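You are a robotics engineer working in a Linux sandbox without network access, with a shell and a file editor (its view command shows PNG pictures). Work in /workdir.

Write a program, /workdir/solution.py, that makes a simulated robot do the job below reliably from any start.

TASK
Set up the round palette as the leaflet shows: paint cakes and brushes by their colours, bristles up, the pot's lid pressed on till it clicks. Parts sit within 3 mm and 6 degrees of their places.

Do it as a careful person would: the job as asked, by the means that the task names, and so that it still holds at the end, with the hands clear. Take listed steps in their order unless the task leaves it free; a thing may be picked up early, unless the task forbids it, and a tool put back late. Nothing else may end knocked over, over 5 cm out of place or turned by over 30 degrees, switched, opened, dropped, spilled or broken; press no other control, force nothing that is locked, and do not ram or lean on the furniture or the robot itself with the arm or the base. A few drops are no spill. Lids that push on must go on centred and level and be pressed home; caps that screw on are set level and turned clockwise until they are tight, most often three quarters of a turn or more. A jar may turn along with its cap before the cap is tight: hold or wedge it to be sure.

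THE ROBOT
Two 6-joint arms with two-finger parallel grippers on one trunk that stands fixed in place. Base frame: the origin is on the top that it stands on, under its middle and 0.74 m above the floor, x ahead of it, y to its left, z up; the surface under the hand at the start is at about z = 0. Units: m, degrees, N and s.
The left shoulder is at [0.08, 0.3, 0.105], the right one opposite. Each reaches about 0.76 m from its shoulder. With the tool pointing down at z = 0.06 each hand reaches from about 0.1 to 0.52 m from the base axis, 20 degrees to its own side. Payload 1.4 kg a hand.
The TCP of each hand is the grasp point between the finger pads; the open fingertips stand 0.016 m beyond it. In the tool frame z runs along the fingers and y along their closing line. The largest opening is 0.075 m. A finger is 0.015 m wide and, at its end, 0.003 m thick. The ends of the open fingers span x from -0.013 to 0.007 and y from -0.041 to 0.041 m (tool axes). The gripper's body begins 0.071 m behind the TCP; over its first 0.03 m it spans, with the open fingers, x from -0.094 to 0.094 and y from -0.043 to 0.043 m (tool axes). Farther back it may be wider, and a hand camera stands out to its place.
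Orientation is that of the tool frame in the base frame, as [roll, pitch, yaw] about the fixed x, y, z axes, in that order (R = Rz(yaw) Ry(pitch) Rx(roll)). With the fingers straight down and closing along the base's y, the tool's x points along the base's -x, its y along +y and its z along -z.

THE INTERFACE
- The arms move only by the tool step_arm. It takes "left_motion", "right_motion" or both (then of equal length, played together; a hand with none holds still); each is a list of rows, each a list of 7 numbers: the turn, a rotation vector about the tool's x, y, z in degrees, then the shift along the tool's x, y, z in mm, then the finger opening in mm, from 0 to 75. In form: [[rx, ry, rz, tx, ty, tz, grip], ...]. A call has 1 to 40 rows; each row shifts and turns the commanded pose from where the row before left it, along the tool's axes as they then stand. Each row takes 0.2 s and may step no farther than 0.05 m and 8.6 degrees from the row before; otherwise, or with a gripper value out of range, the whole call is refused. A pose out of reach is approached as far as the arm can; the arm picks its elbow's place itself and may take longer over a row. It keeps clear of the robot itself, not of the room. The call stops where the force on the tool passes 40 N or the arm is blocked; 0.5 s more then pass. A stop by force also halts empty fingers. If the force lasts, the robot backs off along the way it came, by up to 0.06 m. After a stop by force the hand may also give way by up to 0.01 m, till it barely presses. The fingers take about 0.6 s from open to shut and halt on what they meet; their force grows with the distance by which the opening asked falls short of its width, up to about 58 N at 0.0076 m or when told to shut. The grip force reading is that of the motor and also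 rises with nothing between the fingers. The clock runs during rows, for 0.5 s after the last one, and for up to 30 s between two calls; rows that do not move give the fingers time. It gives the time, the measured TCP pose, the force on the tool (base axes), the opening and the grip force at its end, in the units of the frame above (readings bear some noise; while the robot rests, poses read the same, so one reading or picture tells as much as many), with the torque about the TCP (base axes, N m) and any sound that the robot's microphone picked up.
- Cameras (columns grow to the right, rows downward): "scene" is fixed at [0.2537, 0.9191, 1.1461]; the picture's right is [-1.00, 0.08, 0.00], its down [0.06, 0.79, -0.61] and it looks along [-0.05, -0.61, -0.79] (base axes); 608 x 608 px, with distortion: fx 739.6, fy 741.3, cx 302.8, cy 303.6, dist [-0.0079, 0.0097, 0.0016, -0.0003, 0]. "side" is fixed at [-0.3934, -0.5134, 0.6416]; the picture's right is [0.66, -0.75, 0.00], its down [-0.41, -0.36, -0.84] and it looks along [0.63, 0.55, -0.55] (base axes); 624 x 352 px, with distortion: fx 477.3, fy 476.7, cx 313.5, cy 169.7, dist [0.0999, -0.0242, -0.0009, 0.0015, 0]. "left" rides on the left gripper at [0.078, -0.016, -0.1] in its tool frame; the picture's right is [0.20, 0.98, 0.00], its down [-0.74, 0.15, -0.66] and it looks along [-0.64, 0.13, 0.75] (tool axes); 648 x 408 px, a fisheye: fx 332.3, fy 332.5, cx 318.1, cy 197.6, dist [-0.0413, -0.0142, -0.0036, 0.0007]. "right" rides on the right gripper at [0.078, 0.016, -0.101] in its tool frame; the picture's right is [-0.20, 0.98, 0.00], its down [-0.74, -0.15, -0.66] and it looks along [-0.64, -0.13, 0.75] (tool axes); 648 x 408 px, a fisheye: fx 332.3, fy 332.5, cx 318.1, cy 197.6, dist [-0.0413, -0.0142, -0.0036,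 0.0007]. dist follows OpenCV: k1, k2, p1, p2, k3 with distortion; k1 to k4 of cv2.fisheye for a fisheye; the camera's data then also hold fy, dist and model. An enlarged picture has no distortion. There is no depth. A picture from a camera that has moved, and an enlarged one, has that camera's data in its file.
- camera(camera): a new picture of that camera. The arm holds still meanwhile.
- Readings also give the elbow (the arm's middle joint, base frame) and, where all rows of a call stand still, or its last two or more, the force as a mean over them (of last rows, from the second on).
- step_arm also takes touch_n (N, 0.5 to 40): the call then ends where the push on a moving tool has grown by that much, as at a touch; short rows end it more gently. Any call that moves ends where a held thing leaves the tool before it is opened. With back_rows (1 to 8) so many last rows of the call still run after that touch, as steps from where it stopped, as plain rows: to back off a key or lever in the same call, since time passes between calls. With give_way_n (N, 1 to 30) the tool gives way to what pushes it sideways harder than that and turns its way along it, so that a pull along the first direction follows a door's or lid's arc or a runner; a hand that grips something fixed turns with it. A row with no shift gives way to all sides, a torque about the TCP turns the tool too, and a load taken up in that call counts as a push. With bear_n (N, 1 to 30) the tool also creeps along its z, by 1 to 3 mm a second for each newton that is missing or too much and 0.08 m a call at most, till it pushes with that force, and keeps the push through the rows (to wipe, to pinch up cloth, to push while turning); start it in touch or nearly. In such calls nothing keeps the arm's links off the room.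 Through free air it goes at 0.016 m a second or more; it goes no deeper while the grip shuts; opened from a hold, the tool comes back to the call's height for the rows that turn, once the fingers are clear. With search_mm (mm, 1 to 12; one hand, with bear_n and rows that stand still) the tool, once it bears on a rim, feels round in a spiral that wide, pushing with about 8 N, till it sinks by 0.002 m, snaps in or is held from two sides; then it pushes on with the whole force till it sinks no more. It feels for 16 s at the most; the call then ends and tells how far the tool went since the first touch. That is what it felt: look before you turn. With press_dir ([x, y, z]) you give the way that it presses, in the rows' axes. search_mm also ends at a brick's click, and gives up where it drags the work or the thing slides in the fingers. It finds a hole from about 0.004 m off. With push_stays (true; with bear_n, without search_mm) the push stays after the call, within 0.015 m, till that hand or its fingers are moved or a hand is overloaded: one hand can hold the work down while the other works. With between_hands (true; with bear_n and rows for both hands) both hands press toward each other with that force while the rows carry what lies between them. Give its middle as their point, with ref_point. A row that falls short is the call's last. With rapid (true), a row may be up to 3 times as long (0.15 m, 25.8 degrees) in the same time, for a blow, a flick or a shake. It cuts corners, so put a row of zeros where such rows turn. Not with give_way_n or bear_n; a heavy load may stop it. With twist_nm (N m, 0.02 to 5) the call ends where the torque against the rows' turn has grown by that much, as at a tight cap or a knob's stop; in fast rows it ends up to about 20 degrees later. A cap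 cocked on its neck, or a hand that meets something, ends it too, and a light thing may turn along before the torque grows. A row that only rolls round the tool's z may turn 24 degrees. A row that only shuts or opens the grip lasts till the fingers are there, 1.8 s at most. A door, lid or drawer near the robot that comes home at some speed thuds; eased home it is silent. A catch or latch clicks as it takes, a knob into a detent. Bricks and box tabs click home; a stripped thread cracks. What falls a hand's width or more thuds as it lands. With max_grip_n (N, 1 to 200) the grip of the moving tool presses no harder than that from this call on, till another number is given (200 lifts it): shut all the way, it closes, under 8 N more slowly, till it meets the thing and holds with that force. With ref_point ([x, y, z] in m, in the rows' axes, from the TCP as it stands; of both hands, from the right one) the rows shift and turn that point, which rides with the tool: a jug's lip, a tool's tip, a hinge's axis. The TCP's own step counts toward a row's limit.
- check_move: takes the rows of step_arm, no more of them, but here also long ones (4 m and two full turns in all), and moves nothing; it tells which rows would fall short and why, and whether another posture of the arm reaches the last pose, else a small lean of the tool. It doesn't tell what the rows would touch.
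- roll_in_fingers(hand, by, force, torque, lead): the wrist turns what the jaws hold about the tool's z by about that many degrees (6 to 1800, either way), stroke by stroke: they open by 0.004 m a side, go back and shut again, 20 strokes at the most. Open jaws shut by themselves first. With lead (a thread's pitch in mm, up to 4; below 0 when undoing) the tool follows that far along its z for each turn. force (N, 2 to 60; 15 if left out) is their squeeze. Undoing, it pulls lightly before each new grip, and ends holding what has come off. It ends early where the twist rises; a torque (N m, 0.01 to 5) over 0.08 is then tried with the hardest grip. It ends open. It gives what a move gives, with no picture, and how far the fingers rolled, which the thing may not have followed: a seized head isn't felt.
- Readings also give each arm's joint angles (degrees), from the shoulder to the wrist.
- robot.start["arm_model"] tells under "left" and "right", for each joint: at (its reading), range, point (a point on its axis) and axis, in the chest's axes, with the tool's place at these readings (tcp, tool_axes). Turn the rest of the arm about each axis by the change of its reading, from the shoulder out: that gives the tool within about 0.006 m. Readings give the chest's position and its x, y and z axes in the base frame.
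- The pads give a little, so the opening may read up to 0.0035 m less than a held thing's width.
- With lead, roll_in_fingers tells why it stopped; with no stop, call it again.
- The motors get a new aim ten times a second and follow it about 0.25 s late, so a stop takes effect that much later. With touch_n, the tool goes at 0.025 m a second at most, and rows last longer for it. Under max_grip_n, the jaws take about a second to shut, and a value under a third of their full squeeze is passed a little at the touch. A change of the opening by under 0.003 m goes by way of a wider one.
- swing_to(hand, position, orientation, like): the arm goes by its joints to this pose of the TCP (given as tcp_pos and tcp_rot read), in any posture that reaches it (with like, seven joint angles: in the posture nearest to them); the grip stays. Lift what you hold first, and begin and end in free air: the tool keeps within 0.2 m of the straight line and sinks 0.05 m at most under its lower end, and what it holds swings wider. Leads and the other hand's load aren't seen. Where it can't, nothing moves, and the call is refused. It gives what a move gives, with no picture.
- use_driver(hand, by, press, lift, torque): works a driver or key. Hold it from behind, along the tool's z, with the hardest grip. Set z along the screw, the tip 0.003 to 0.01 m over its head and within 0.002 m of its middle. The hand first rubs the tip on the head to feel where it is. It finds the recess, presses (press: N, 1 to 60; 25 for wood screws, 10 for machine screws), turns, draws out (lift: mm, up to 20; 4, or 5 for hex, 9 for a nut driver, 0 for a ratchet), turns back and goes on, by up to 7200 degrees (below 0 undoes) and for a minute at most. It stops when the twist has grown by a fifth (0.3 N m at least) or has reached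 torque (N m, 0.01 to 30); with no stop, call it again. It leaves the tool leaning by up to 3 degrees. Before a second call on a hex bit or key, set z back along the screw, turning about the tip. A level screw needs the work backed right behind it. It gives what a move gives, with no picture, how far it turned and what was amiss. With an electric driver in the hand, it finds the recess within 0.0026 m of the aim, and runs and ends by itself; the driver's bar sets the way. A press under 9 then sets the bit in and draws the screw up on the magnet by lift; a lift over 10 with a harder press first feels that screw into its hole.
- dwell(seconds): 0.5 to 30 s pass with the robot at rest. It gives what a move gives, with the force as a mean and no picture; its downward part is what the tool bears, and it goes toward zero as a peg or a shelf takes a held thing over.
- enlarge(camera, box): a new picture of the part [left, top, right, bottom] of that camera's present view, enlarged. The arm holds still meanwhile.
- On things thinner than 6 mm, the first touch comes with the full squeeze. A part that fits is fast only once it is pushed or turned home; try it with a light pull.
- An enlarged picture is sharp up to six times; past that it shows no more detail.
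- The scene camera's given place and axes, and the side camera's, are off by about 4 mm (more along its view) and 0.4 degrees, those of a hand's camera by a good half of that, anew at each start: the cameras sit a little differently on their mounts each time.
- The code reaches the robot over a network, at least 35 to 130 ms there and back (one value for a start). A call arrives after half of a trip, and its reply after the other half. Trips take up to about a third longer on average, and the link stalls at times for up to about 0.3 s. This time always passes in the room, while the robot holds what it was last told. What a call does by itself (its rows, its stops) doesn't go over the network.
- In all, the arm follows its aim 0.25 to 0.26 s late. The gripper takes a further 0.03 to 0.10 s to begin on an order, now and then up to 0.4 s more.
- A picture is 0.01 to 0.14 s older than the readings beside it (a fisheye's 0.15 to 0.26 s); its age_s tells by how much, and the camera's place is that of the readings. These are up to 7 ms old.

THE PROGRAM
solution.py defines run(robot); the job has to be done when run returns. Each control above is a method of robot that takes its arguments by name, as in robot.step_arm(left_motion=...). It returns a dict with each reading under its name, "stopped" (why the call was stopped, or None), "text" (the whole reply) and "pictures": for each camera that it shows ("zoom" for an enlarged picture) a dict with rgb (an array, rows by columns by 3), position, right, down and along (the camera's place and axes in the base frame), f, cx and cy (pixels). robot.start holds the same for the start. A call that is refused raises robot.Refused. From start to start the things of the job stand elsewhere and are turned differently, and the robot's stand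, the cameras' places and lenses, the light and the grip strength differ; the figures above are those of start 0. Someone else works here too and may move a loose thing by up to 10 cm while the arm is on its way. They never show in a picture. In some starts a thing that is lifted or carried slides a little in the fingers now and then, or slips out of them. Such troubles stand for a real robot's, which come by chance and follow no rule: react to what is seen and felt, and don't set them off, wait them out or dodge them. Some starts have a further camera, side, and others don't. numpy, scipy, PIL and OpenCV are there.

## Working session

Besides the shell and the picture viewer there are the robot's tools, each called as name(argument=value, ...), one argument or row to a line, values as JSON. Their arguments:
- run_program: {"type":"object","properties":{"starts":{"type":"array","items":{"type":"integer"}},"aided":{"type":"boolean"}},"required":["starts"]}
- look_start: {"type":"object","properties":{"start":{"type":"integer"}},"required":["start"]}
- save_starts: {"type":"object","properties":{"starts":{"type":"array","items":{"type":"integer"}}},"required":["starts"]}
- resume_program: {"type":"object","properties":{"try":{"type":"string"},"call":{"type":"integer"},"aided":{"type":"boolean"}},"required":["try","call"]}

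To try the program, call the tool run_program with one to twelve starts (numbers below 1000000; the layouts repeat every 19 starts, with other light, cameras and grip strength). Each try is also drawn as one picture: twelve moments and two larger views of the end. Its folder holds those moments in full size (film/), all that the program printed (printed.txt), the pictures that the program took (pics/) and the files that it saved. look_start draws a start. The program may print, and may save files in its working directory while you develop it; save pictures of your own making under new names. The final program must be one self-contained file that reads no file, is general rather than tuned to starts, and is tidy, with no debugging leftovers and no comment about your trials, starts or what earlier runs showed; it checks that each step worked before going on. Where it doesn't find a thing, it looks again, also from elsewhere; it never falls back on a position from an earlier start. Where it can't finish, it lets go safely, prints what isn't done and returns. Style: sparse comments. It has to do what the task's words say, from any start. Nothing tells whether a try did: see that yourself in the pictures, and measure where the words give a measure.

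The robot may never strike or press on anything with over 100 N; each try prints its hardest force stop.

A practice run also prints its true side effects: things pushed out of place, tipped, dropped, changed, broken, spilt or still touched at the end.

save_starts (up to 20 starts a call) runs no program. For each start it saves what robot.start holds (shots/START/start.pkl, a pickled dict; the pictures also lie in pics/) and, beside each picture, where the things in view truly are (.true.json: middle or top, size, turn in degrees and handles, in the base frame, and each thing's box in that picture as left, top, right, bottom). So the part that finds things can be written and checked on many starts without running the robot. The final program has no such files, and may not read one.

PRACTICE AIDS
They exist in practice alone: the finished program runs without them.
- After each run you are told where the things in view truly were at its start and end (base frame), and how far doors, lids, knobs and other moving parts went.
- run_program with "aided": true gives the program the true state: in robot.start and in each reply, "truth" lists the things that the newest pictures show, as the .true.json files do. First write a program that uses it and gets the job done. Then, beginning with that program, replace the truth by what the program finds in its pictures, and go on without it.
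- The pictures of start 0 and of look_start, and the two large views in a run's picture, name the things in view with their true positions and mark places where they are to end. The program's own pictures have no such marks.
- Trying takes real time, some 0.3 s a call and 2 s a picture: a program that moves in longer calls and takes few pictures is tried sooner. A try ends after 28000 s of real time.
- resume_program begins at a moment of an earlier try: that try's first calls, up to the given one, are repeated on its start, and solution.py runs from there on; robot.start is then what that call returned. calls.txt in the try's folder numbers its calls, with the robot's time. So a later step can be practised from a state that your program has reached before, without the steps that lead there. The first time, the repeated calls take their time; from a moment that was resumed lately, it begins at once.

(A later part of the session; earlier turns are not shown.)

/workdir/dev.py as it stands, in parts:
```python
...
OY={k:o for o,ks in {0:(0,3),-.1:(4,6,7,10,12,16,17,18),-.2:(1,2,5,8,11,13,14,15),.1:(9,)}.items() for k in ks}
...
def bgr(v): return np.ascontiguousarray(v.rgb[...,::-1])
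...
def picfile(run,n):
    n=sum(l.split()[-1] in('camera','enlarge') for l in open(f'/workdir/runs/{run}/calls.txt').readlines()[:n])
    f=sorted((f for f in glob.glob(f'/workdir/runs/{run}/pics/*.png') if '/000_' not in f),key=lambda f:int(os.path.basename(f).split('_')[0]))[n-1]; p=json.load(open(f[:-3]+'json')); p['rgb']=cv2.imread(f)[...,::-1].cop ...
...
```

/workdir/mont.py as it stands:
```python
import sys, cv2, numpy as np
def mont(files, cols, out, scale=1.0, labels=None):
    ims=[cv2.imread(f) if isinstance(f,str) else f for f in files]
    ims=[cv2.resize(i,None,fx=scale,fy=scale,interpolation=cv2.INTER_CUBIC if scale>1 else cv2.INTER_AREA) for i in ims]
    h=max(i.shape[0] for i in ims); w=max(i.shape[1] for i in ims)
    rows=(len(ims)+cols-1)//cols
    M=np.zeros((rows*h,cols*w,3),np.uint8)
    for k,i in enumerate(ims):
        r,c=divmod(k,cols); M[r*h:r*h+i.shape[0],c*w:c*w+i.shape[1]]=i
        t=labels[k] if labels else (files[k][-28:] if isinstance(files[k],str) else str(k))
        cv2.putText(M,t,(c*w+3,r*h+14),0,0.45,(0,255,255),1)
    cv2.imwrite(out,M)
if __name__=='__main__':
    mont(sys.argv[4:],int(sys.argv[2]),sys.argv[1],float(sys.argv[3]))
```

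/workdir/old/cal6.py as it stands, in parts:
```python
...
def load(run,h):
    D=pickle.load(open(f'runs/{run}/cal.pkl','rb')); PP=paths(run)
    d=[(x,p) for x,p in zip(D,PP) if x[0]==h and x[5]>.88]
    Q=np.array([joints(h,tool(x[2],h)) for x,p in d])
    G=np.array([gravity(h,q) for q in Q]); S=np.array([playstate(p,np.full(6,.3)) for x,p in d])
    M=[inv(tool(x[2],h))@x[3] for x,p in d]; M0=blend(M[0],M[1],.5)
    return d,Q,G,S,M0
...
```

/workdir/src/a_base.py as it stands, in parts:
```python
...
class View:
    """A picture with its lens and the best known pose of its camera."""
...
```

```bash
cd /workdir && cat src/e_room.py src/g_job.py devwrap.py dev.py build.sh ex1.py
```

```text
# What the arms must keep clear of

def box_gap(P, T, low, high):
    d = np.abs((P - T[:3, 3]) @ T[:3, :3] - (low + high) / 2) - (high - low) / 2
    return length(np.maximum(d, 0)) + np.minimum(d.max(-1), 0)


def drum_gap(P, T, radius, height):
    A = (P - T[:3, 3]) @ T[:3, :3]
    a, b = np.hypot(A[..., 0], A[..., 1]) - radius, np.abs(A[..., 2] - height / 2) - height / 2
    return np.hypot(np.maximum(a, 0), np.maximum(b, 0)) + np.minimum(np.maximum(a, b), 0)


def ball_gap(P, radii, Q, sizes):
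    return (length(P[..., :, None, :] - Q[..., None, :, :]) - radii[:, None] - sizes).min((-1, -2))


class Room:
    """The poses of the board, the palette and the parts, and the furniture round them."""
    TUCKED = np.array([0, -15, 105, 70, 0, 0])

    def __init__(self, arms, parts):
        self.arms, self.parts = arms, parts
        self.board = self.palette = self.rack = None

    def loose(self):
        held = [arm.held for arm in self.arms]
        return [part for part in self.parts if part.T is not None and part not in held]

    def tubes(self, but=None):
        """What may hide an edge."""
        return [(self.palette @ tube[0],) + tube[1:] for tube in PALETTE_TUBES] \
            + [(part.T, 0.0, part.radius, part.height) for part in self.parts if part.T is not None and part is not but]

    def level(self, P):
        """The height of the table, board or palette under each point."""
        on_board = (np.abs(apply(inv(self.board), P))[..., :2] < BOARD[:2]).all(-1)
        return np.where(length((P - self.palette[:3, 3])[..., :2]) < 0.13, FLOOR, np.where(on_board, BOARD[2], 0.0))

    def ground_gap(self, P):
        return np.min([P[..., 2], box_gap(P, self.board, -BOARD, BOARD * [1, 1, 0]),
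                       drum_gap(P, shifted(self.palette, -0.010 * Z), 0.130, 0.010),
                       drum_gap(P, self.palette, 0.117, 0.006)], 0)

    def leaflet(self):
        return self.board @ pose([0.186, 0, -BOARD[2]], about(1, 24)), np.array([0, -0.225, 0]), np.array([0.3, 0.225, 0.34])

    def thing_gap(self, P, but=None):
        """The distance to the parts and the furniture, but for the ground and the arms."""
        B = apply(inv(self.board), P)
        gaps = [0.37 - B[..., 0], B[..., 1] + 0.59, box_gap(P, *self.leaflet())]
        if self.rack is not None:
            gaps.append(box_gap(P, *self.rack))
        drums = [(pose(), 0.062, 0.1), (pose([0, 0, 0.05], about(1, -10)), 0.04, 0.9),
                 (self.palette @ pose(POT_SEAT), 0.030, 0.010)]
        drums += [(self.palette @ pose(c), 0.0108, SOCKET_HEIGHT) for c in SOCKETS.values()]
        drums += [(part.T, part.radius + 0.001, part.height) for part in self.loose() if part is not but]
        low, high = P.reshape(-1, 3).min(0), P.reshape(-1, 3).max(0)
        for T, radius, height in drums:
            c = apply(T, height / 2 * Z)
            if length(c - np.clip(c, low, high)) < np.hypot(radius, height / 2) + 0.1:
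                gaps.append(drum_gap(P, T, radius, height))
        return np.min(gaps, 0)

    def stand_gap(self, P):
        gaps = []
        for arm in self.arms:
            foot = pose(arm.base[:3, 3] * [1, 1, 0])
            gaps += [drum_gap(P, foot, 0.046, 0.13), box_gap(P, foot, np.array([-0.04, -0.103, 0]), np.array([0.04, 0.103, 0.005]))]
        return np.min(gaps, 0)

    def hand_balls(self, arm, opening=None, loaded=True):
        balls, fingers = arm.gripper_balls(arm.opening if opening is None else opening)
        if loaded and arm.held:
            load = arm.held.balls()
            balls = np.concatenate([balls, np.c_[apply(arm.grasp, load[:, :3]), load[:, 3]]])
        return balls, fingers

    def clearance(self, arm, q, opening=None, loaded=True, but=None):
        """For each set of joint angles, the room left to the ground and to all else."""
        balls, fingers = self.hand_balls(arm, opening, loaded)
        P, radii = apply(arm.forward(q), balls[:, :3]), balls[:, 3]
        links, sizes = arm.link_balls(q)
        gaps = [(np.minimum(self.thing_gap(P, but), self.stand_gap(P)) - radii).min(-1),
                (np.minimum(self.thing_gap(links, but), self.ground_gap(links)) - sizes).min(-1),
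                (self.stand_gap(links[:, 5:]) - sizes[5:]).min(-1),
                ball_gap(P[:, fingers:], radii[fingers:], links[:, :7], sizes[:7] - 0.008)]
        for other in self.arms:
            if other is not arm:
                Q, others = self.robot_balls(other)
                gaps.append(ball_gap(np.concatenate([P[:, fingers:], links], 1), np.r_[radii[fingers:], sizes], Q, others) - 0.02)
        return (self.ground_gap(P) - radii).min(-1), np.min(gaps, 0)

    def robot_balls(self, arm):
        balls, fingers = arm.gripper_balls(arm.opening)
        tips = np.array([[-0.01, y, -0.015, 0.034] for y in (-0.025, 0.025)] + [[-0.04, y, -0.05, 0.04] for y in (-0.03, 0.03)])
        balls = np.concatenate([balls[fingers:], tips])
        links, sizes = arm.link_balls(arm.q)
        return np.concatenate([links, apply(arm.tool, balls[:, :3])]), np.r_[sizes, balls[:, 3]]

    def lowest(self, arm, q):
        balls = self.hand_balls(arm)[0]
        return (apply(arm.forward(q), balls[:, :3])[..., 2] - balls[:, 3]).min(-1)

    def raised(self, arm, q, lift):
        """Joint angles that lift the tool, or tip it outward where the wrist bends no farther."""
        up = arm.solve(shifted(arm.forward(q), np.multiply.outer(lift, Z)))
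        up[..., 3:] = np.clip(up[..., 3:], np.minimum(LIMITS[0], q)[..., 3:], np.maximum(LIMITS[1], q)[..., 3:])
        return np.where(np.asarray(lift)[..., None] > 0, up, q)

    def route(self, arm, goal, headroom=0.075):
        """A way in joint space: straight up, across above the parts, and straight down."""
        def rise(q, height):
            lift = max(height - self.lowest(arm, q), 0)
            return self.raised(arm, q, np.linspace(0, lift, 2 + int(lift / 0.01)))

        def tucked(q):
            return np.r_[q[0], self.TUCKED[1:5], q[5]]
        ends = np.minimum(*self.clearance(arm, np.array([arm.q, goal])))
        for height, tuck in itertools.product((0, 0.04, 0.08, 0.13, 0.19), (False, True)):
            up, down = rise(arm.q, headroom + height), rise(goal, headroom + height)[::-1]
            stops = [up[-1], tucked(up[-1]), tucked(down[0]), down[0]] if tuck else [up[-1], down[0]]
            across = np.concatenate([np.linspace(a, b, 2 + int(np.abs(b - a).max() / 2.5)) for a, b in zip(stops, stops[1:])])
            across = self.raised(arm, across, np.maximum(headroom + height - self.lowest(arm, across), 0))
            way = np.concatenate([up, across, down])
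            tips = arm.forward(way)[:, :3, 3]
            needed = np.minimum(0.012, np.minimum(ends[0] + 0.1 * length((tips - tips[0])[:, :2]),
                                                  ends[1] + 0.1 * length((tips - tips[-1])[:, :2])) - 0.003)
            if leeway(way).min() > min(-5, leeway(arm.q) - 1) and (np.minimum(*self.clearance(arm, way)) > needed).all():
                return way
        return None


# The job

class Job:
    def __init__(self, robot):
        self.robot = robot
        self.arms = [Arm(robot, hand) for hand in ('right', 'left')]
        self.parts = []
        self.room = Room(self.arms, self.parts)
        self.sight = Sight(robot, self.room)
        self.parked = set()

    def travel(self, arm, q, headroom=0.075):
        way = self.room.route(arm, q, headroom)
        if way is None:
            raise Setback('no clear way')
        self.parked.discard(arm)
        arm.follow(way, 0.7 if arm.held else 0.9)

    def park(self, arm, most=60):
        """Tucks an arm in, turned as far outward as the room allows."""
        q = self.room.TUCKED + np.outer(np.arange(most, -1, -10) * SIDE[arm.hand], np.eye(6)[0])
        room = self.room.clearance(arm, q)[1]
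        self.travel(arm, q[np.argmax(room > min(0.04, room.max() - 0.001))], 0.09)
        self.parked.add(arm)

    def use(self, arm):
        for other in self.arms:
            if other is not arm and other not in self.parked:
                self.park(other)

    def find_palette(self):
        sight, room = self.sight, self.room
        views = [View(self.robot.start['pictures'][camera]) for camera in sight.fixes]
        for view in views:
            sight.mask_robot(view)
        sight.find_board(views)
        for most in (60, 100, 20):
            for arm in self.arms:
                self.park(arm, most)
            sight.find_board(views + [sight.overview(camera) for camera in sight.fixes])
            cameras = [camera for camera in sight.fixes if sight.register(camera)]
            if cameras:
                views = [sight.overview(camera) for camera in cameras]
                room.board = track(views, board_model, room.board, [0.02, 0.03, 1e-5, 1e-3, 1e-3, 2], (20, 12, 6, 3, 2)).T
                return
        raise Setback('the palette was not found')

    def calibrate(self, arm):
        """Looks at the palette from postures that differ as much as can be."""
        self.use(arm)
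        sight, seen = self.sight, []
        weights = np.array([1.5, 1.5, 1, 1, 1.5, 0.6])
        for _ in range(16):
            known = len(arm.cal.sightings)
            q, _ = sight.outlooks(arm, self.room.palette[:3, 3], 0.2, 0.32, 0.1 if known > 2 else 0.13, 0.035, 1500)
            if len(q):
                novelty = np.min([length((q - old) * weights) for old in seen], 0) if seen else 0
                seen.append(q[np.argmax(novelty - 0.3 * length((q - arm.q) * weights))])
                self.travel(arm, seen[-1], 0.11)
                sight.calibrate(arm, sight.snap(arm), rough=known < 5)
            if len(arm.cal.sightings) == 4 and arm.cal.sigma[1, 0] > 0.001:
                sight.find_fingers(arm)
            if len(arm.cal.sightings) >= 10:
                return
        raise Setback('the %s hand could not be calibrated' % arm.hand)


# ---- development wrapper ----
import pickle as _pickle, traceback as _tb, time as _time
_LOG=open('dev.log','w')
def dbg(*a):
    with np.printoptions(precision=4,suppress=True,linewidth=200): print(*a,file=_LOG,flush=True)
def _lean(r):
    r=dict(r); r['pictures']={c:{k:v for k,v in p.items() if k!='rgb'} for c,p in (r.get('pictures') or {}).items()}; return r
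class _Rec:
    def __init__(s,robot):
        s._r=robot; s.start=robot.start; s.Refused=robot.Refused; s.n=0; s.t=0; s.truth=robot.start.get('truth')
        s.f=open('rec.pkl','wb') if not hasattr(robot,'replay') else None
        if s.f: _pickle.dump(('start',None,_lean(robot.start)),s.f)
    def __getattr__(s,name):
        def call(**k):
            s.n+=1
            try: r=getattr(s._r,name)(**k)
            except s.Refused as e:
                dbg('REFUSED',name,e)
                if s.f: _pickle.dump((name,k,str(e)),s.f); s.f.flush()
                raise
            if s.f: _pickle.dump((name,k,_lean(r)),s.f); s.f.flush()
            s.t=r.get('t',s.t)
            if r.get('truth'): s.truth=r['truth']
            if r.get('stopped'): dbg('STOPPED call',s.n,r['stopped'])
            if name=='step_arm' and any(w in r['text'] for w in('sound','click','thud','crack','out of reach','short')): dbg('TEXT call',s.n,[l for l in r['text'].split('\n') if not l.startswith(('left_','right_','t:','chest'))],r.get('sound'))
            return r
        return call
_run=run
def run(robot):
    global REC
    REC=_Rec(robot); t=_time.time()
    try: _run(REC)
    except Exception: dbg(_tb.format_exc()); print(_tb.format_exc()[-600:])
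    print('calls',REC.n,'t',REC.t,'real %.0f'%(_time.time()-t),'cpu %.0f'%_time.process_time())
import glob,pickle,json,sys,time,os
import numpy as np, cv2
from mont import mont
for _f in sorted(glob.glob('/workdir/src/*.py')): exec(compile(open(_f).read(),_f,'exec'))
np.set_printoptions(precision=3,suppress=True,linewidth=170)
OY={k:o for o,ks in {0:(0,3),-.1:(4,6,7,10,12,16,17,18),-.2:(1,2,5,8,11,13,14,15),.1:(9,)}.items() for k in ks}
def shot(k): return pickle.load(open(f'/workdir/shots/{k}/start.pkl','rb'))
def bgr(v): return np.ascontiguousarray(v.rgb[...,::-1])
def overlay(v,items,sc=1,im=None,tubes=()):
    if im is None: im=cv2.resize(bgr(v),None,fx=sc,fy=sc,interpolation=cv2.INTER_CUBIC)
    for model,T in items:
        P,uv,n,t,w=expected_edges(v,model,T,tubes)
        for p in (uv+.5)*sc-.5: cv2.circle(im,(int(p[0]*8),int(p[1]*8)),6,(255,0,255),-1,cv2.LINE_AA,3)
    return im
def crop(im,c,half):
    c=np.int32(c); im=cv2.copyMakeBorder(im,half,half,half,half,cv2.BORDER_CONSTANT); c=np.clip(c,0,np.array(im.shape[1::-1])-2*half); return im[c[1]:c[1]+2*half,c[0]:c[0]+2*half]
def picfile(run,n):
    n=sum(l.split()[-1] in('camera','enlarge') for l in open(f'/workdir/runs/{run}/calls.txt').readlines()[:n])
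    f=sorted((f for f in glob.glob(f'/workdir/runs/{run}/pics/*.png') if '/000_' not in f),key=lambda f:int(os.path.basename(f).split('_')[0]))[n-1]; p=json.load(open(f[:-3]+'json')); p['rgb']=cv2.imread(f)[...,::-1].copy(); return p
def records(run):
    f=open(f'/workdir/runs/{run}/rec.pkl','rb'); L=[]
    while True:
        try: L.append(pickle.load(f))
        except EOFError: return L
class End(BaseException): pass
class Replay:
    replay=True
    class Refused(Exception): pass
    def __init__(s,run,upto=10**9):
        s.run=run; s.L=records(run); s.n=0; s.upto=upto; s.files=sorted((f for f in glob.glob(f'/workdir/runs/{run}/pics/*.png') if not os.path.basename(f).startswith('000_')),key=lambda f:int(os.path.basename(f).split('_')[0])); s.k=0
        s.start=s.L[0][2]
        for c,p in s.start['pictures'].items(): p['rgb']=cv2.imread(f'/workdir/runs/{run}/pics/000_{c}.png')[...,::-1].copy()
    def __getattr__(s,name):
        def call(**k):
            s.n+=1
            if s.n>=len(s.L) or s.n>s.upto: raise End('end of record at %d'%s.n)
            nm,kk,r=s.L[s.n]
            if nm!=name or set(kk)!=set(k): raise End('diverged at %d: %s vs %s'%(s.n,nm,name))
            if isinstance(r,str): raise s.Refused(r)
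            r=dict(r); r['pictures']={c:dict(p) for c,p in r['pictures'].items()}
            for p in r['pictures'].values(): p['rgb']=cv2.imread(s.files[s.k])[...,::-1].copy(); s.k+=1
            return r
        return call
#!/bin/bash
# build.sh [final | extra.py ...]
cd /workdir
if [ "$1" = final ]; then cat src/*.py > solution.py; else cat src/*.py "$@" devwrap.py > solution.py; fi
python3 -m py_compile solution.py && wc -l solution.py


def run(robot):
    job=Job(robot); job.find_palette(); room=job.room; sight=job.sight
    dbg('palette',room.palette[:3,3],bearing(room.palette[:3,0]),'board',(inv(room.palette)@room.board)[:3,3],bearing(room.board[:3,0]))
    f0=sight.fit_palette
    def f1(*a,**k):
        f=f0(*a,**k); dbg('  fit %.2f %d'%(f.share,f.count),motion(room.palette,f.T,room.palette[:3,3])*([1e3]*3+[57.3]*3)); return f
    sight.fit_palette=f1
    out=[]
    T0=robot.start['truth']
    for arm in job.arms:
        job.calibrate(arm); dbg(arm.hand,arm.cal.state)
        for t in T0:
            c=np.array(t.get('centre',t.get('middle',[0,0,0])))
            right=c[1]<room.palette[1,3]
            if right!=(arm.hand=='right'): continue
            seen=[]
            for k in range(2):
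                q,ray=sight.outlooks(arm,c,.17,.22)
                if not len(q): dbg('no outlook',c); continue
                cost=length(q-arm.q)+(300*(angle(ray,seen[0])<40) if seen else 0); i=cost.argmin(); seen.append(ray[i])
                try: job.travel(arm,q[i])
                except Setback as e: dbg('setback',e); continue
                v=sight.snap(arm); sight.calibrate(arm,v); out.append((t,arm.hand,v.T,v.free,REC.n))
                if 'brush' in t['name'] or 'pot' in t['name'] or k==0 and len(out)%3==0:
                    v=sight.snap(arm,c+(.08 if 'brush' in t['name'] else .035)*np.r_[np.eye(3),-np.eye(3)]*([1,.2,.2] if 'brush' in t['name'] else 1)); out.append((t,arm.hand,v.T,v.free,REC.n))
        dbg(arm.hand,arm.cal.state)
    _pickle.dump((out,room.palette,room.board),open('out.pkl','wb'))
```

```bash
cd /workdir && cat src/f_sight.py
```

```text
# Looking

class Sight:
    """Takes pictures, works out where they were taken from, and keeps the room's model up to date."""

    def __init__(self, robot, room):
        self.robot, self.room = robot, room
        self.fixes = {name: np.eye(4) for name in ('scene', 'side') if name in robot.start['pictures']}
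        self.rng = np.random.default_rng(1)

    def picture(self, camera, box=None):
        if box is None:
            return self.robot.camera(camera=camera)['pictures'][camera]
        return self.robot.enlarge(camera=camera, box=[int(round(b)) for b in box])['pictures']['zoom']

    @staticmethod
    def frame(lens, P, pad=1.15):
        """The square part of a camera's picture that holds the points."""
        uv = lens.project(P)
        half = np.clip(np.ptp(uv, axis=0).max() * pad, lens.size.max() / 6, lens.size.min() - 2) / 2
        middle = np.clip((uv.min(0) + uv.max(0)) / 2, half, lens.size - 1 - half)
        return [*(middle - half), *(middle + half)]

    def mask_robot(self, view, own=None):
        for arm in self.room.arms:
            P, radii = self.room.robot_balls(arm)
            if arm is own:
                P, radii = P[:5], radii[:5]
                body = grid([-0.094, 0.014], [-0.065, 0.065], [-0.056, -0.09])
                for piece in finger_pieces(arm.width) + [body]:
                    dense = np.concatenate([np.linspace(a, b, 5) for a, b in itertools.combinations(piece, 2)])
                    view.blank(view.free, apply(arm.tool, dense), 2 + view.f[0] * (0.003 if arm.cal.sightings else 0.03))
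            for c, radius in zip(P, radii):
                view.blank(view.free, c + radius * ring(10) @ align(Z, c - view.eye).T)
            view.blank(view.free, drum(pose(arm.base[:3, 3] * [1, 1, 0]), 0.042, 0.14))

    def balance(self, view):
        """Takes out the camera's colour cast and exposure by the board, the table and the palette."""
        room = self.room
        P = apply(room.board, grid(np.arange(-0.28, 0.18, 0.012), np.arange(-0.56, 0.57, 0.012), [0]))
        P[:, 2] = room.level(P)
        P = P[view.shows(P)]
        ref = np.array([TINTS[name] for name in ('table', 'board', 'plate')])[np.digitize(P[:, 2], [0.006, 0.017])]
        seen = view.sample(view.project(P))
        off = tone(seen) - tone(ref)
        good = (length(off[:, :2]) < 0.06) & (np.abs(off[:, 2]) < 0.7)
        if good.sum() > 8:
            ratio = np.log((ref[good] + 1) / (seen[good] + 1))
            light = ratio.mean(1, keepdims=True)
            view.smooth *= np.exp(np.median(ratio - light, 0) + np.median(light)).astype(np.float32)

    def overview(self, camera, P=None):
        """A picture from a fixed camera, enlarged round the points if there are any."""
        lens = View(self.robot.start['pictures'][camera])
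        lens.T = self.fixes[camera] @ lens.T
        view = View(self.picture(camera, None if P is None else self.frame(lens, P)))
        view.T = self.fixes[camera] @ view.T
        self.mask_robot(view)
        self.balance(view)
        return view

    def snap(self, arm, P=None):
        """A picture from a hand's camera, enlarged round the points if there are any."""
        arm.lens.T = arm.tool @ arm.cal.true_mount()
        view = View(self.picture(arm.hand, None if P is None else self.frame(arm.lens, P)))
        view.lens = inv(arm.reading @ arm.cal.mount) @ view.T
        view.T = arm.lens.T @ view.lens
        self.mask_robot(view, arm)
        self.balance(view)
        return view

    def find_board(self, views):
        """Finds the board and the palette's middle, roughly, by their colours."""
        step = 0.005
        xs, ys = np.arange(-0.1, 0.8, step), np.arange(-0.95, 0.95, step)
        P = grid(xs, ys, [0.016])
        wood, green, pale = maps = np.zeros((3, len(xs), len(ys)), np.float32)
        for view in views:
            tones = tone(view.sample(view.project(P)))
            off = np.array([length((tones - tone(TINTS[name]))[:, :2]) for name in ('board', 'table', 'plate')])
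            lit = tones[:, 2] > np.array([4.0, 3.9, 4.6])[:, None]
            maps += ((off == off.min(0)) & (off < 0.06) & lit & view.shows(P)).reshape(maps.shape)

        def best(pairs, score=0.0):
            for image, mask in pairs:
                score = score + cv2.filter2D(image, -1, mask.astype(np.float32), borderType=cv2.BORDER_CONSTANT)
            i, j = np.unravel_index(score.argmax(), score.shape)
            return score[i, j], xs[i], ys[j]
        K = grid(np.arange(-80, 81) * step, np.arange(-105, 106) * step, [0]).reshape(161, 211, 3)
        found = []
        for yaw in np.arange(-30, 30.1, 1.5):
            edge = (np.abs(K @ about(2, yaw)) - BOARD)[..., :2].max(-1)
            found.append(best([(wood - green, (edge < 0) * 1.0 - ((edge > 0) & (edge < 0.04)))]) + (yaw,))
        _, x, y, yaw = max(found)
        self.room.board = pose([x, y, BOARD[2]], about(2, yaw))
        edge = (np.abs(apply(inv(self.room.board), P)) - BOARD)[:, :2].max(1).reshape(wood.shape)
        pale, r = pale * (edge < 0), length(K)
        _, x, y = best([(pale - wood - green, r < 0.127), (wood - pale, (r > 0.135) & (r < 0.16))], -1e6 * (edge > -0.08))
        self.room.palette = pose([x, y, FLOOR], about(2, yaw))

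    @staticmethod
    def seek_palette(view, T, span, swing):
        """The pose, within a span (m) and a swing (degrees) of T, that best matches the palette's coloured dots."""
        step = 0.003
        n, m = int(span / step), int(0.125 / step) + 1
        P = apply(T, grid(*[np.arange(-n - m, n + m + 1) * step] * 2, [0]))
        tones, shown = tone(view.sample(view.project(P))), view.shows(P)
        yaws = np.arange(-swing, swing + 0.1, 1.5)
        score = np.zeros((len(yaws), 2 * n + 1, 2 * n + 1))
        for name, c in WELLS.items():
            if name not in ('white', 'grey'):
                like = np.exp(-unlike(tones, name) ** 2 / 8) * shown
                like = cv2.GaussianBlur(like.reshape(2 * (n + m) + 1, -1).astype(np.float32), (0, 0), 1.0)
                for k, yaw in enumerate(yaws):
                    for dot in (c, c * 0.1224 / 0.098):
                        i, j, _ = np.rint(about(2, yaw) @ dot / step).astype(int) + m
                        score[k] += like[i:i + 2 * n + 1, j:j + 2 * n + 1]
        k, i, j = np.unravel_index(score.argmax(), score.shape)
        return T @ pose([(i - n) * step, (j - n) * step, 0], about(2, yaws[k]))

    def fit_palette(self, view, T, sigma, reaches, prior=None):
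        tubes = self.room.tubes()[len(PALETTE_TUBES):]
        return track([view], palette_model, T, sigma, reaches, tubes, prior=prior)

    def register(self, camera):
        """Corrects a fixed camera's pose by the palette; the first camera that sees it well sets its place."""
        room = self.room
        view = self.overview(camera, drum(room.palette, 0.16, 0))
        T = self.seek_palette(view, room.palette, 0.04, 180)
        fit = self.fit_palette(view, T, [0.01, 0.01, 1e-5, 1e-3, 1e-3, 3], (10, 6, 3, 2))
        if fit.count < 120 or fit.share < 0.55:
            return False
        if all(np.array_equal(fix, np.eye(4)) for fix in self.fixes.values()):
            room.palette = fit.T
        seen = self.fit_palette(view, fit.T, [0.005, 0.005, 0.005, 0.4, 0.4, 0.4], (3, 2)).T
        self.fixes[camera] = room.palette @ inv(seen)
        return True

    def calibrate(self, arm, view, rough=False):
        """Corrects an arm's calibration, and the view, by the palette in it."""
        room = self.room
        if rough:
            T = self.seek_palette(view, room.palette, 0.06, 9)
            fit = self.fit_palette(view, T, [0.02] * 3 + [5] * 3, (12, 8, 5, 3, 2, 2), room.palette)
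        else:
            fit = self.fit_palette(view, room.palette, [0.003] * 3 + [1] * 3, (5, 3, 2, 2))
        if fit.count > 70 and fit.share > 0.7:
            arm.cal.add(arm.q, arm.lash, view.lens, room.palette @ inv(fit.T) @ view.T, room.palette[:3, 3], fit.spread)
            view.T = arm.tool @ arm.cal.true_mount() @ view.lens
            return True
        return False

    def find_fingers(self, arm):
        """Measures where the fingertips are from the camera."""
        tips = grid([-0.02, 0.01], [-0.05, 0.05], [-0.02, 0.02])
        view = self.snap(arm, apply(arm.tool, tips))
        view.free[2:-2, 2:-2] = 1
        view.T = arm.cal.true_mount() @ view.lens
        fit = track([view], finger_model(arm.width), np.eye(4), [0.004] * 3 + [0.2] * 3, (24, 14, 8, 4, 3, 2))
        if fit.share < 0.7:
            return False
        arm.cal.set_mount(arm.cal.state[1, :3] - fit.T[:3, 3])
        return True

    def outlooks(self, arm, target, near, far, headroom=0.09, margin=0.012, count=700):
        """Joint angles from which a hand's camera has a clear view of a point, and the ways it looks."""
        turns = self.rng.uniform([-180, -50, -25], [180, 30, 25], (count, 3))
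        R = about(2, turns[:, 0]) @ about(1, turns[:, 1]) @ about(0, turns[:, 2]) @ DOWN
        mount = arm.cal.true_mount()
        ray = R @ mount[:3, :3] @ unit([0, -0.28, 1])
        eye = target - ray * self.rng.uniform(near, far, (count, 1))
        q = arm.solve(pose(eye - R @ mount[:3, 3], R))
        keep = (leeway(q) > 2) & (ray[:, 2] < -0.55)
        keep[keep] = self.room.lowest(arm, q[keep]) > headroom
        if keep.any():
            sight = target - ray[keep, None] * np.arange(0.05, near, 0.015)[:, None]
            keep[keep] = (np.minimum(*self.room.clearance(arm, q[keep])) > margin) \
                & (np.minimum(self.room.thing_gap(sight), self.room.stand_gap(sight)).min(1) > 0.01)
        return q[keep], ray[keep]
```

```bash
cd /workdir && ls runs start0/pics v | head -100; ls runs/007_start4 runs/007_start4/pics | head -40
```

```text
runs:
002_start2
003_start2
004_start0
004_start4
005_start12
005_start4
006_start14
006_start3
006_start4
007_start4
007_start9

start0/pics:
000_left.json
000_left.png
000_right.json
000_right.png
000_scene.json
000_scene.png
000_side.json
000_side.png

v:
a.png
b.png
c.png
cal5.pkl
cal6.pkl
runs/007_start4:
calls.txt
dev.log
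film
film.png
out.pkl
pics
printed.txt
solution.py

runs/007_start4/pics:
000_left.json
000_left.png
000_right.json
000_right.png
000_scene.json
000_scene.png
000_side.json
000_side.png
004_scene.json
004_scene.png
005_side.json
005_side.png
006_zoom.json
006_zoom.png
007_zoom.json
007_zoom.png
008_scene.json
008_scene.png
010_right.json
010_right.png
013_right.json
013_right.png
016_right.json
016_right.png
019_right.json
019_right.png
020_zoom.json
020_zoom.png
022_right.json
```

View /workdir/start0/pics/000_scene.png

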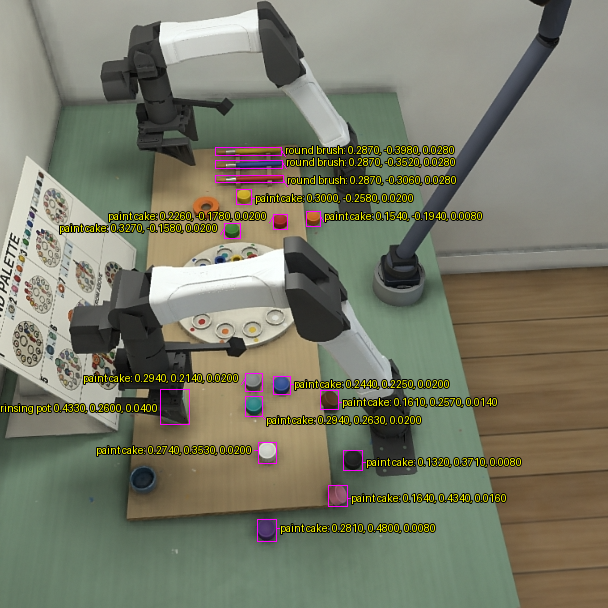

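```bash
cd /workdir && cat > /tmp/t1.py <<'E'
from dev import *
names='yellow orange red pink purple blue teal green brown black grey white'.split()
for k in range(19):
    fs=glob.glob(f'shots/{k}/pics/*scene*.true.json')
    T=json.load(open(fs[0]))
    if k==0: print(T if not isinstance(T,list) else T[:2])
    L=T if isinstance(T,list) else T.get('things')
    s=''
    for t in L:
        c=t.get('centre',t.get('middle'))
        if 'brush' in t['name']: continue
        s+=' (%d,%d,%d%s)'%(c[0]*1e3,c[1]*1e3,c[2]*1e3,'/%d'%t['tilt'] if t.get('tilt') else '')
    print(k,OY[k],s)
E
python3 /tmp/t1.py
```

```text
{'time_s': 0.0, 'things': [{'name': 'paint cake', 'centre': [0.3, -0.258, 0.02], 'size': [0.03, 0.03, 0.016], 'yaw': 51.0, 'tilt': 0, 'foot_top_z': [0.012, 0.028], 'box': [236, 189, 251, 204]}, {'name': 'paint cake', 'centre': [0.154, -0.194, 0.008], 'size': [0.03, 0.03, 0.016], 'yaw': -7.0, 'tilt': 0, 'foot_top_z': [0.0, 0.016], 'box': [306, 211, 320, 226]}, {'name': 'paint cake', 'centre': [0.226, -0.178, 0.02], 'size': [0.03, 0.03, 0.016], 'yaw': -90.0, 'tilt': 0, 'foot_top_z': [0.012, 0.028], 'box': [273, 214, 287, 229]}, {'name': 'paint cake', 'centre': [0.164, 0.434, 0.016], 'size': [0.03, 0.03, 0.016], 'yaw': 141.0, 'tilt': 47, 'foot_top_z': [-0.005, 0.036], 'box': [328, 485, 347, 506]}, {'name': 'paint cake', 'centre': [0.281, 0.48, 0.008], 'size': [0.03, 0.03, 0.016], 'yaw': -66.0, 'tilt': 0, 'foot_top_z': [0.0, 0.016], 'box': [257, 519, 276, 541]}, {'name': 'paint cake', 'centre': [0.244, 0.225, 0.02], 'size': [0.03, 0.03, 0.016], 'yaw': 76.0, 'tilt': 0, 'foot_top_z': [0.012, 0.028], 'box': [273, 376, 290, 394]}, {'name': 'paint cake', 'centre': [0.294, 0.263, 0.02], 'size': [0.03, 0.03, 0.016], 'yaw': -90.0, 'tilt': 0, 'foot_top_z': [0.012, 0.028],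 'box': [245, 396, 262, 416]}, {'name': 'paint cake', 'centre': [0.327, -0.158, 0.02], 'size': [0.03, 0.03, 0.016], 'yaw': -55.0, 'tilt': 0, 'foot_top_z': [0.012, 0.028], 'box': [224, 223, 240, 238]}, {'name': 'paint cake', 'centre': [0.161, 0.257, 0.014], 'size': [0.03, 0.03, 0.016], 'yaw': 134.0, 'tilt': 34, 'foot_top_z': [-0.004, 0.033], 'box': [320, 390, 338, 409]}, {'name': 'paint cake', 'centre': [0.132, 0.371, 0.008], 'size': [0.03, 0.03, 0.016], 'yaw': 119.0, 'tilt': 0, 'foot_top_z': [0.0, 0.016], 'box': [343, 450, 362, 470]}, {'name': 'paint cake', 'centre': [0.294, 0.214, 0.02], 'size': [0.03, 0.03, 0.016], 'yaw': 104.0, 'tilt': 0, 'foot_top_z': [0.012, 0.028], 'box': [245, 373, 262, 391]}, {'name': 'paint cake', 'centre': [0.274, 0.353, 0.02], 'size': [0.03, 0.03, 0.016], 'yaw': -161.0, 'tilt': 0, 'foot_top_z': [0.012, 0.028], 'box': [258, 442, 276, 463]}, {'name': 'round brush', 'centre': [0.287, -0.352, 0.028], 'size': [0.012, 0.012, 0.15], 'yaw': -90.0, 'tilt': 90, 'foot_top_z': [0.022, 0.034], 'box': [215, 160, 282, 168]}, {'name': 'round brush', 'centre': [0.287, -0.398, 0.028], 'size': [0.012, 0.012, 0.15], 'yaw': -90.0, 'tilt': 90, 'foot_top_z': [0.022, 0.034], 'box': [215, 147, 281, 155]}, {'name': 'round brush', 'centre': [0.287, -0.306, 0.028], 'size': [0.012, 0.012, 0.15], 'yaw': -90.0, 'tilt': 90, 'foot_top_z': [0.022, 0.034], 'box': [215, 175, 283, 182]}, {'name': 'rinsing pot', 'centre': [0.433, 0.26, 0.04], 'size': [0.05, 0.05, 0.056], 'yaw': 26.0, 'tilt': 0, 'foot_top_z': [0.012, 0.068], 'box': [160, 389, 189, 424]}]}
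0 0  (300,-258,20) (154,-194,8) (226,-178,20) (164,434,16/47) (281,480,8) (244,225,20) (294,263,20) (327,-158,20) (161,257,14/34) (132,371,8) (294,214,20) (274,353,20) (433,260,40)
1 -0.2  (292,-460,20) (161,-446,14/34) (238,-397,20) (250,279,8) (280,207,20) (162,30,15/37) (294,63,20) (297,-377,20) (184,81,20) (145,167,8) (296,-5,20) (297,128,20) (389,65,40)
2 -0.2  (295,-443,20) (161,-445,14/33) (243,-426,20) (209,179,20) (289,222,20) (126,-44,8) (313,65,20) (341,-425,20) (141,54,8) (178,121,20) (272,-16,20) (307,116,20) (377,39,40)
3 0  (305,-227,20) (183,-264,20) (138,-169,8) (192,414,20) (277,458,15/36) (226,194,20) (294,263,20) (297,-177,20) (245,279,20) (161,348,14/34) (296,195,20) (333,348,20) (396,247,40)
4 -0.1  (295,-343,20) (192,-326,20) (226,-278,20) (154,338,15/90) (247,285,20) (139,79,8) (328,162,20) (291,-293,20) (142,170,8) (149,264,8) (318,108,20) (297,228,20) (407,128,40)
5 -0.2  (337,-438,20) (153,-436,15/90) (259,-377,20) (223,226,20) (282,234,20) (186,-20,20) (286,59,20) (313,-378,20) (219,84,20) (225,129,20) (307,-29,20) (277,178,20) (450,21,40)
6 -0.1  (295,-343,20) (229,-343,20) (200,-295,20) (208,271,20) (307,345,20) (128,67,8) (320,167,20) (345,-313,20) (148,196,8) (131,247,8) (296,95,20) (297,228,20) (378,83,40)
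7 -0.1  (295,-343,20) (163,-308,15/38) (226,-278,20) (228,294,20) (249,381,8) (226,94,20) (294,163,20) (329,-271,20) (229,160,20) (176,219,20) (282,81,20) (297,228,20) (486,178,40)
8 -0.2  (307,-423,20) (162,-423,15/36) (149,-319,8) (186,200,20) (264,265,15/90) (222,15,20) (251,63,20) (284,-357,20) (126,99,8) (128,155,8) (296,-5,20) (316,150,20) (407,28,40)
9 0.1  (307,-126,20) (160,-182,14/32) (163,-105,15/40) (204,475,20) (373,445,20) (240,291,20) (294,363,20) (297,-77,20) (206,342,20) (161,425,14/33) (296,295,20) (314,427,20) (471,318,40)
10 -0.1  (329,-349,20) (199,-371,20) (241,-256,20) (188,320,20) (270,332,20) (137,77,8) (310,143,20) (297,-277,20) (238,114,20) (228,211,20) (315,70,20) (314,233,20) (407,128,40)
11 -0.2  (315,-470,20) (154,-482,8) (179,-375,20) (177,265,8) (277,266,15/90) (156,-15,8) (303,44,20) (297,-377,20) (190,57,20) (134,88,8) (309,-21,20) (297,128,20) (382,54,40)
12 -0.1  (307,-328,20) (211,-343,20) (142,-243,8) (252,308,20) (326,368,8) (177,109,20) (335,134,20) (297,-277,20) (229,160,20) (191,225,20) (273,88,20) (324,228,20) (477,95,40)
13 -0.2  (295,-443,20) (225,-461,20) (161,-390,14/33) (231,259,14/34) (295,258,14/36) (130,0,8) (310,76,20) (252,-384,20) (177,86,20) (313,4,20) (297,128,20) (380,102,40) (357,186,21)
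14 -0.2  (314,-448,20) (213,-449,20) (129,-414,8) (132,205,8) (318,232,20) (177,-30,20) (313,67,20) (297,-377,20) (223,42,20) (156,114,15/90) (296,-5,20) (304,146,20) (399,64,40)
15 -0.2  (295,-443,20) (229,-443,20) (226,-378,20) (163,190,15/40) (308,219,20) (189,-28,20) (245,54,20) (344,-420,20) (178,43,20) (182,91,20) (339,-1,20) (254,135,20) (381,58,40)
16 -0.1  (319,-361,20) (151,-347,8) (222,-296,20) (246,366,8) (418,316,20) (198,102,20) (312,138,20) (298,-254,20) (229,160,20) (266,272,20) (296,95,20) (332,229,20) (482,94,40)
17 -0.1  (295,-343,20) (229,-343,20) (142,-310,8) (162,266,15/37) (266,359,14/34) (152,67,8) (306,154,20) (297,-277,20) (133,181,8) (238,242,20) (296,95,20) (297,228,20) (403,164,40)
18 -0.1  (295,-343,20) (241,-325,20) (238,-264,20) (179,260,20) (330,319,20) (226,94,20) (293,140,20) (317,-255,20) (152,120,8) (183,187,20) (319,73,20) (297,228,20) (406,171,40)
```

```bash
cd /workdir && cat > /tmp/t2.py <<'E'
from dev import *
ims=[]
for run in ('007_start4','007_start9'):
    out,pal,board=pickle.load(open(f'runs/{run}/out.pkl','rb'))
    for t,hand,T,free,n in out:
        if 'pot' in t['name'] or 'brush' in t['name'] and len(ims)<3:
            v=View(picfile(run,n)); 
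            if v.model: ims.append(bgr(v))
    print(len(out))
mont(ims[:6],2,'v/a.png',1.0)
E
python3 /tmp/t2.py
```

```text
36
51
```

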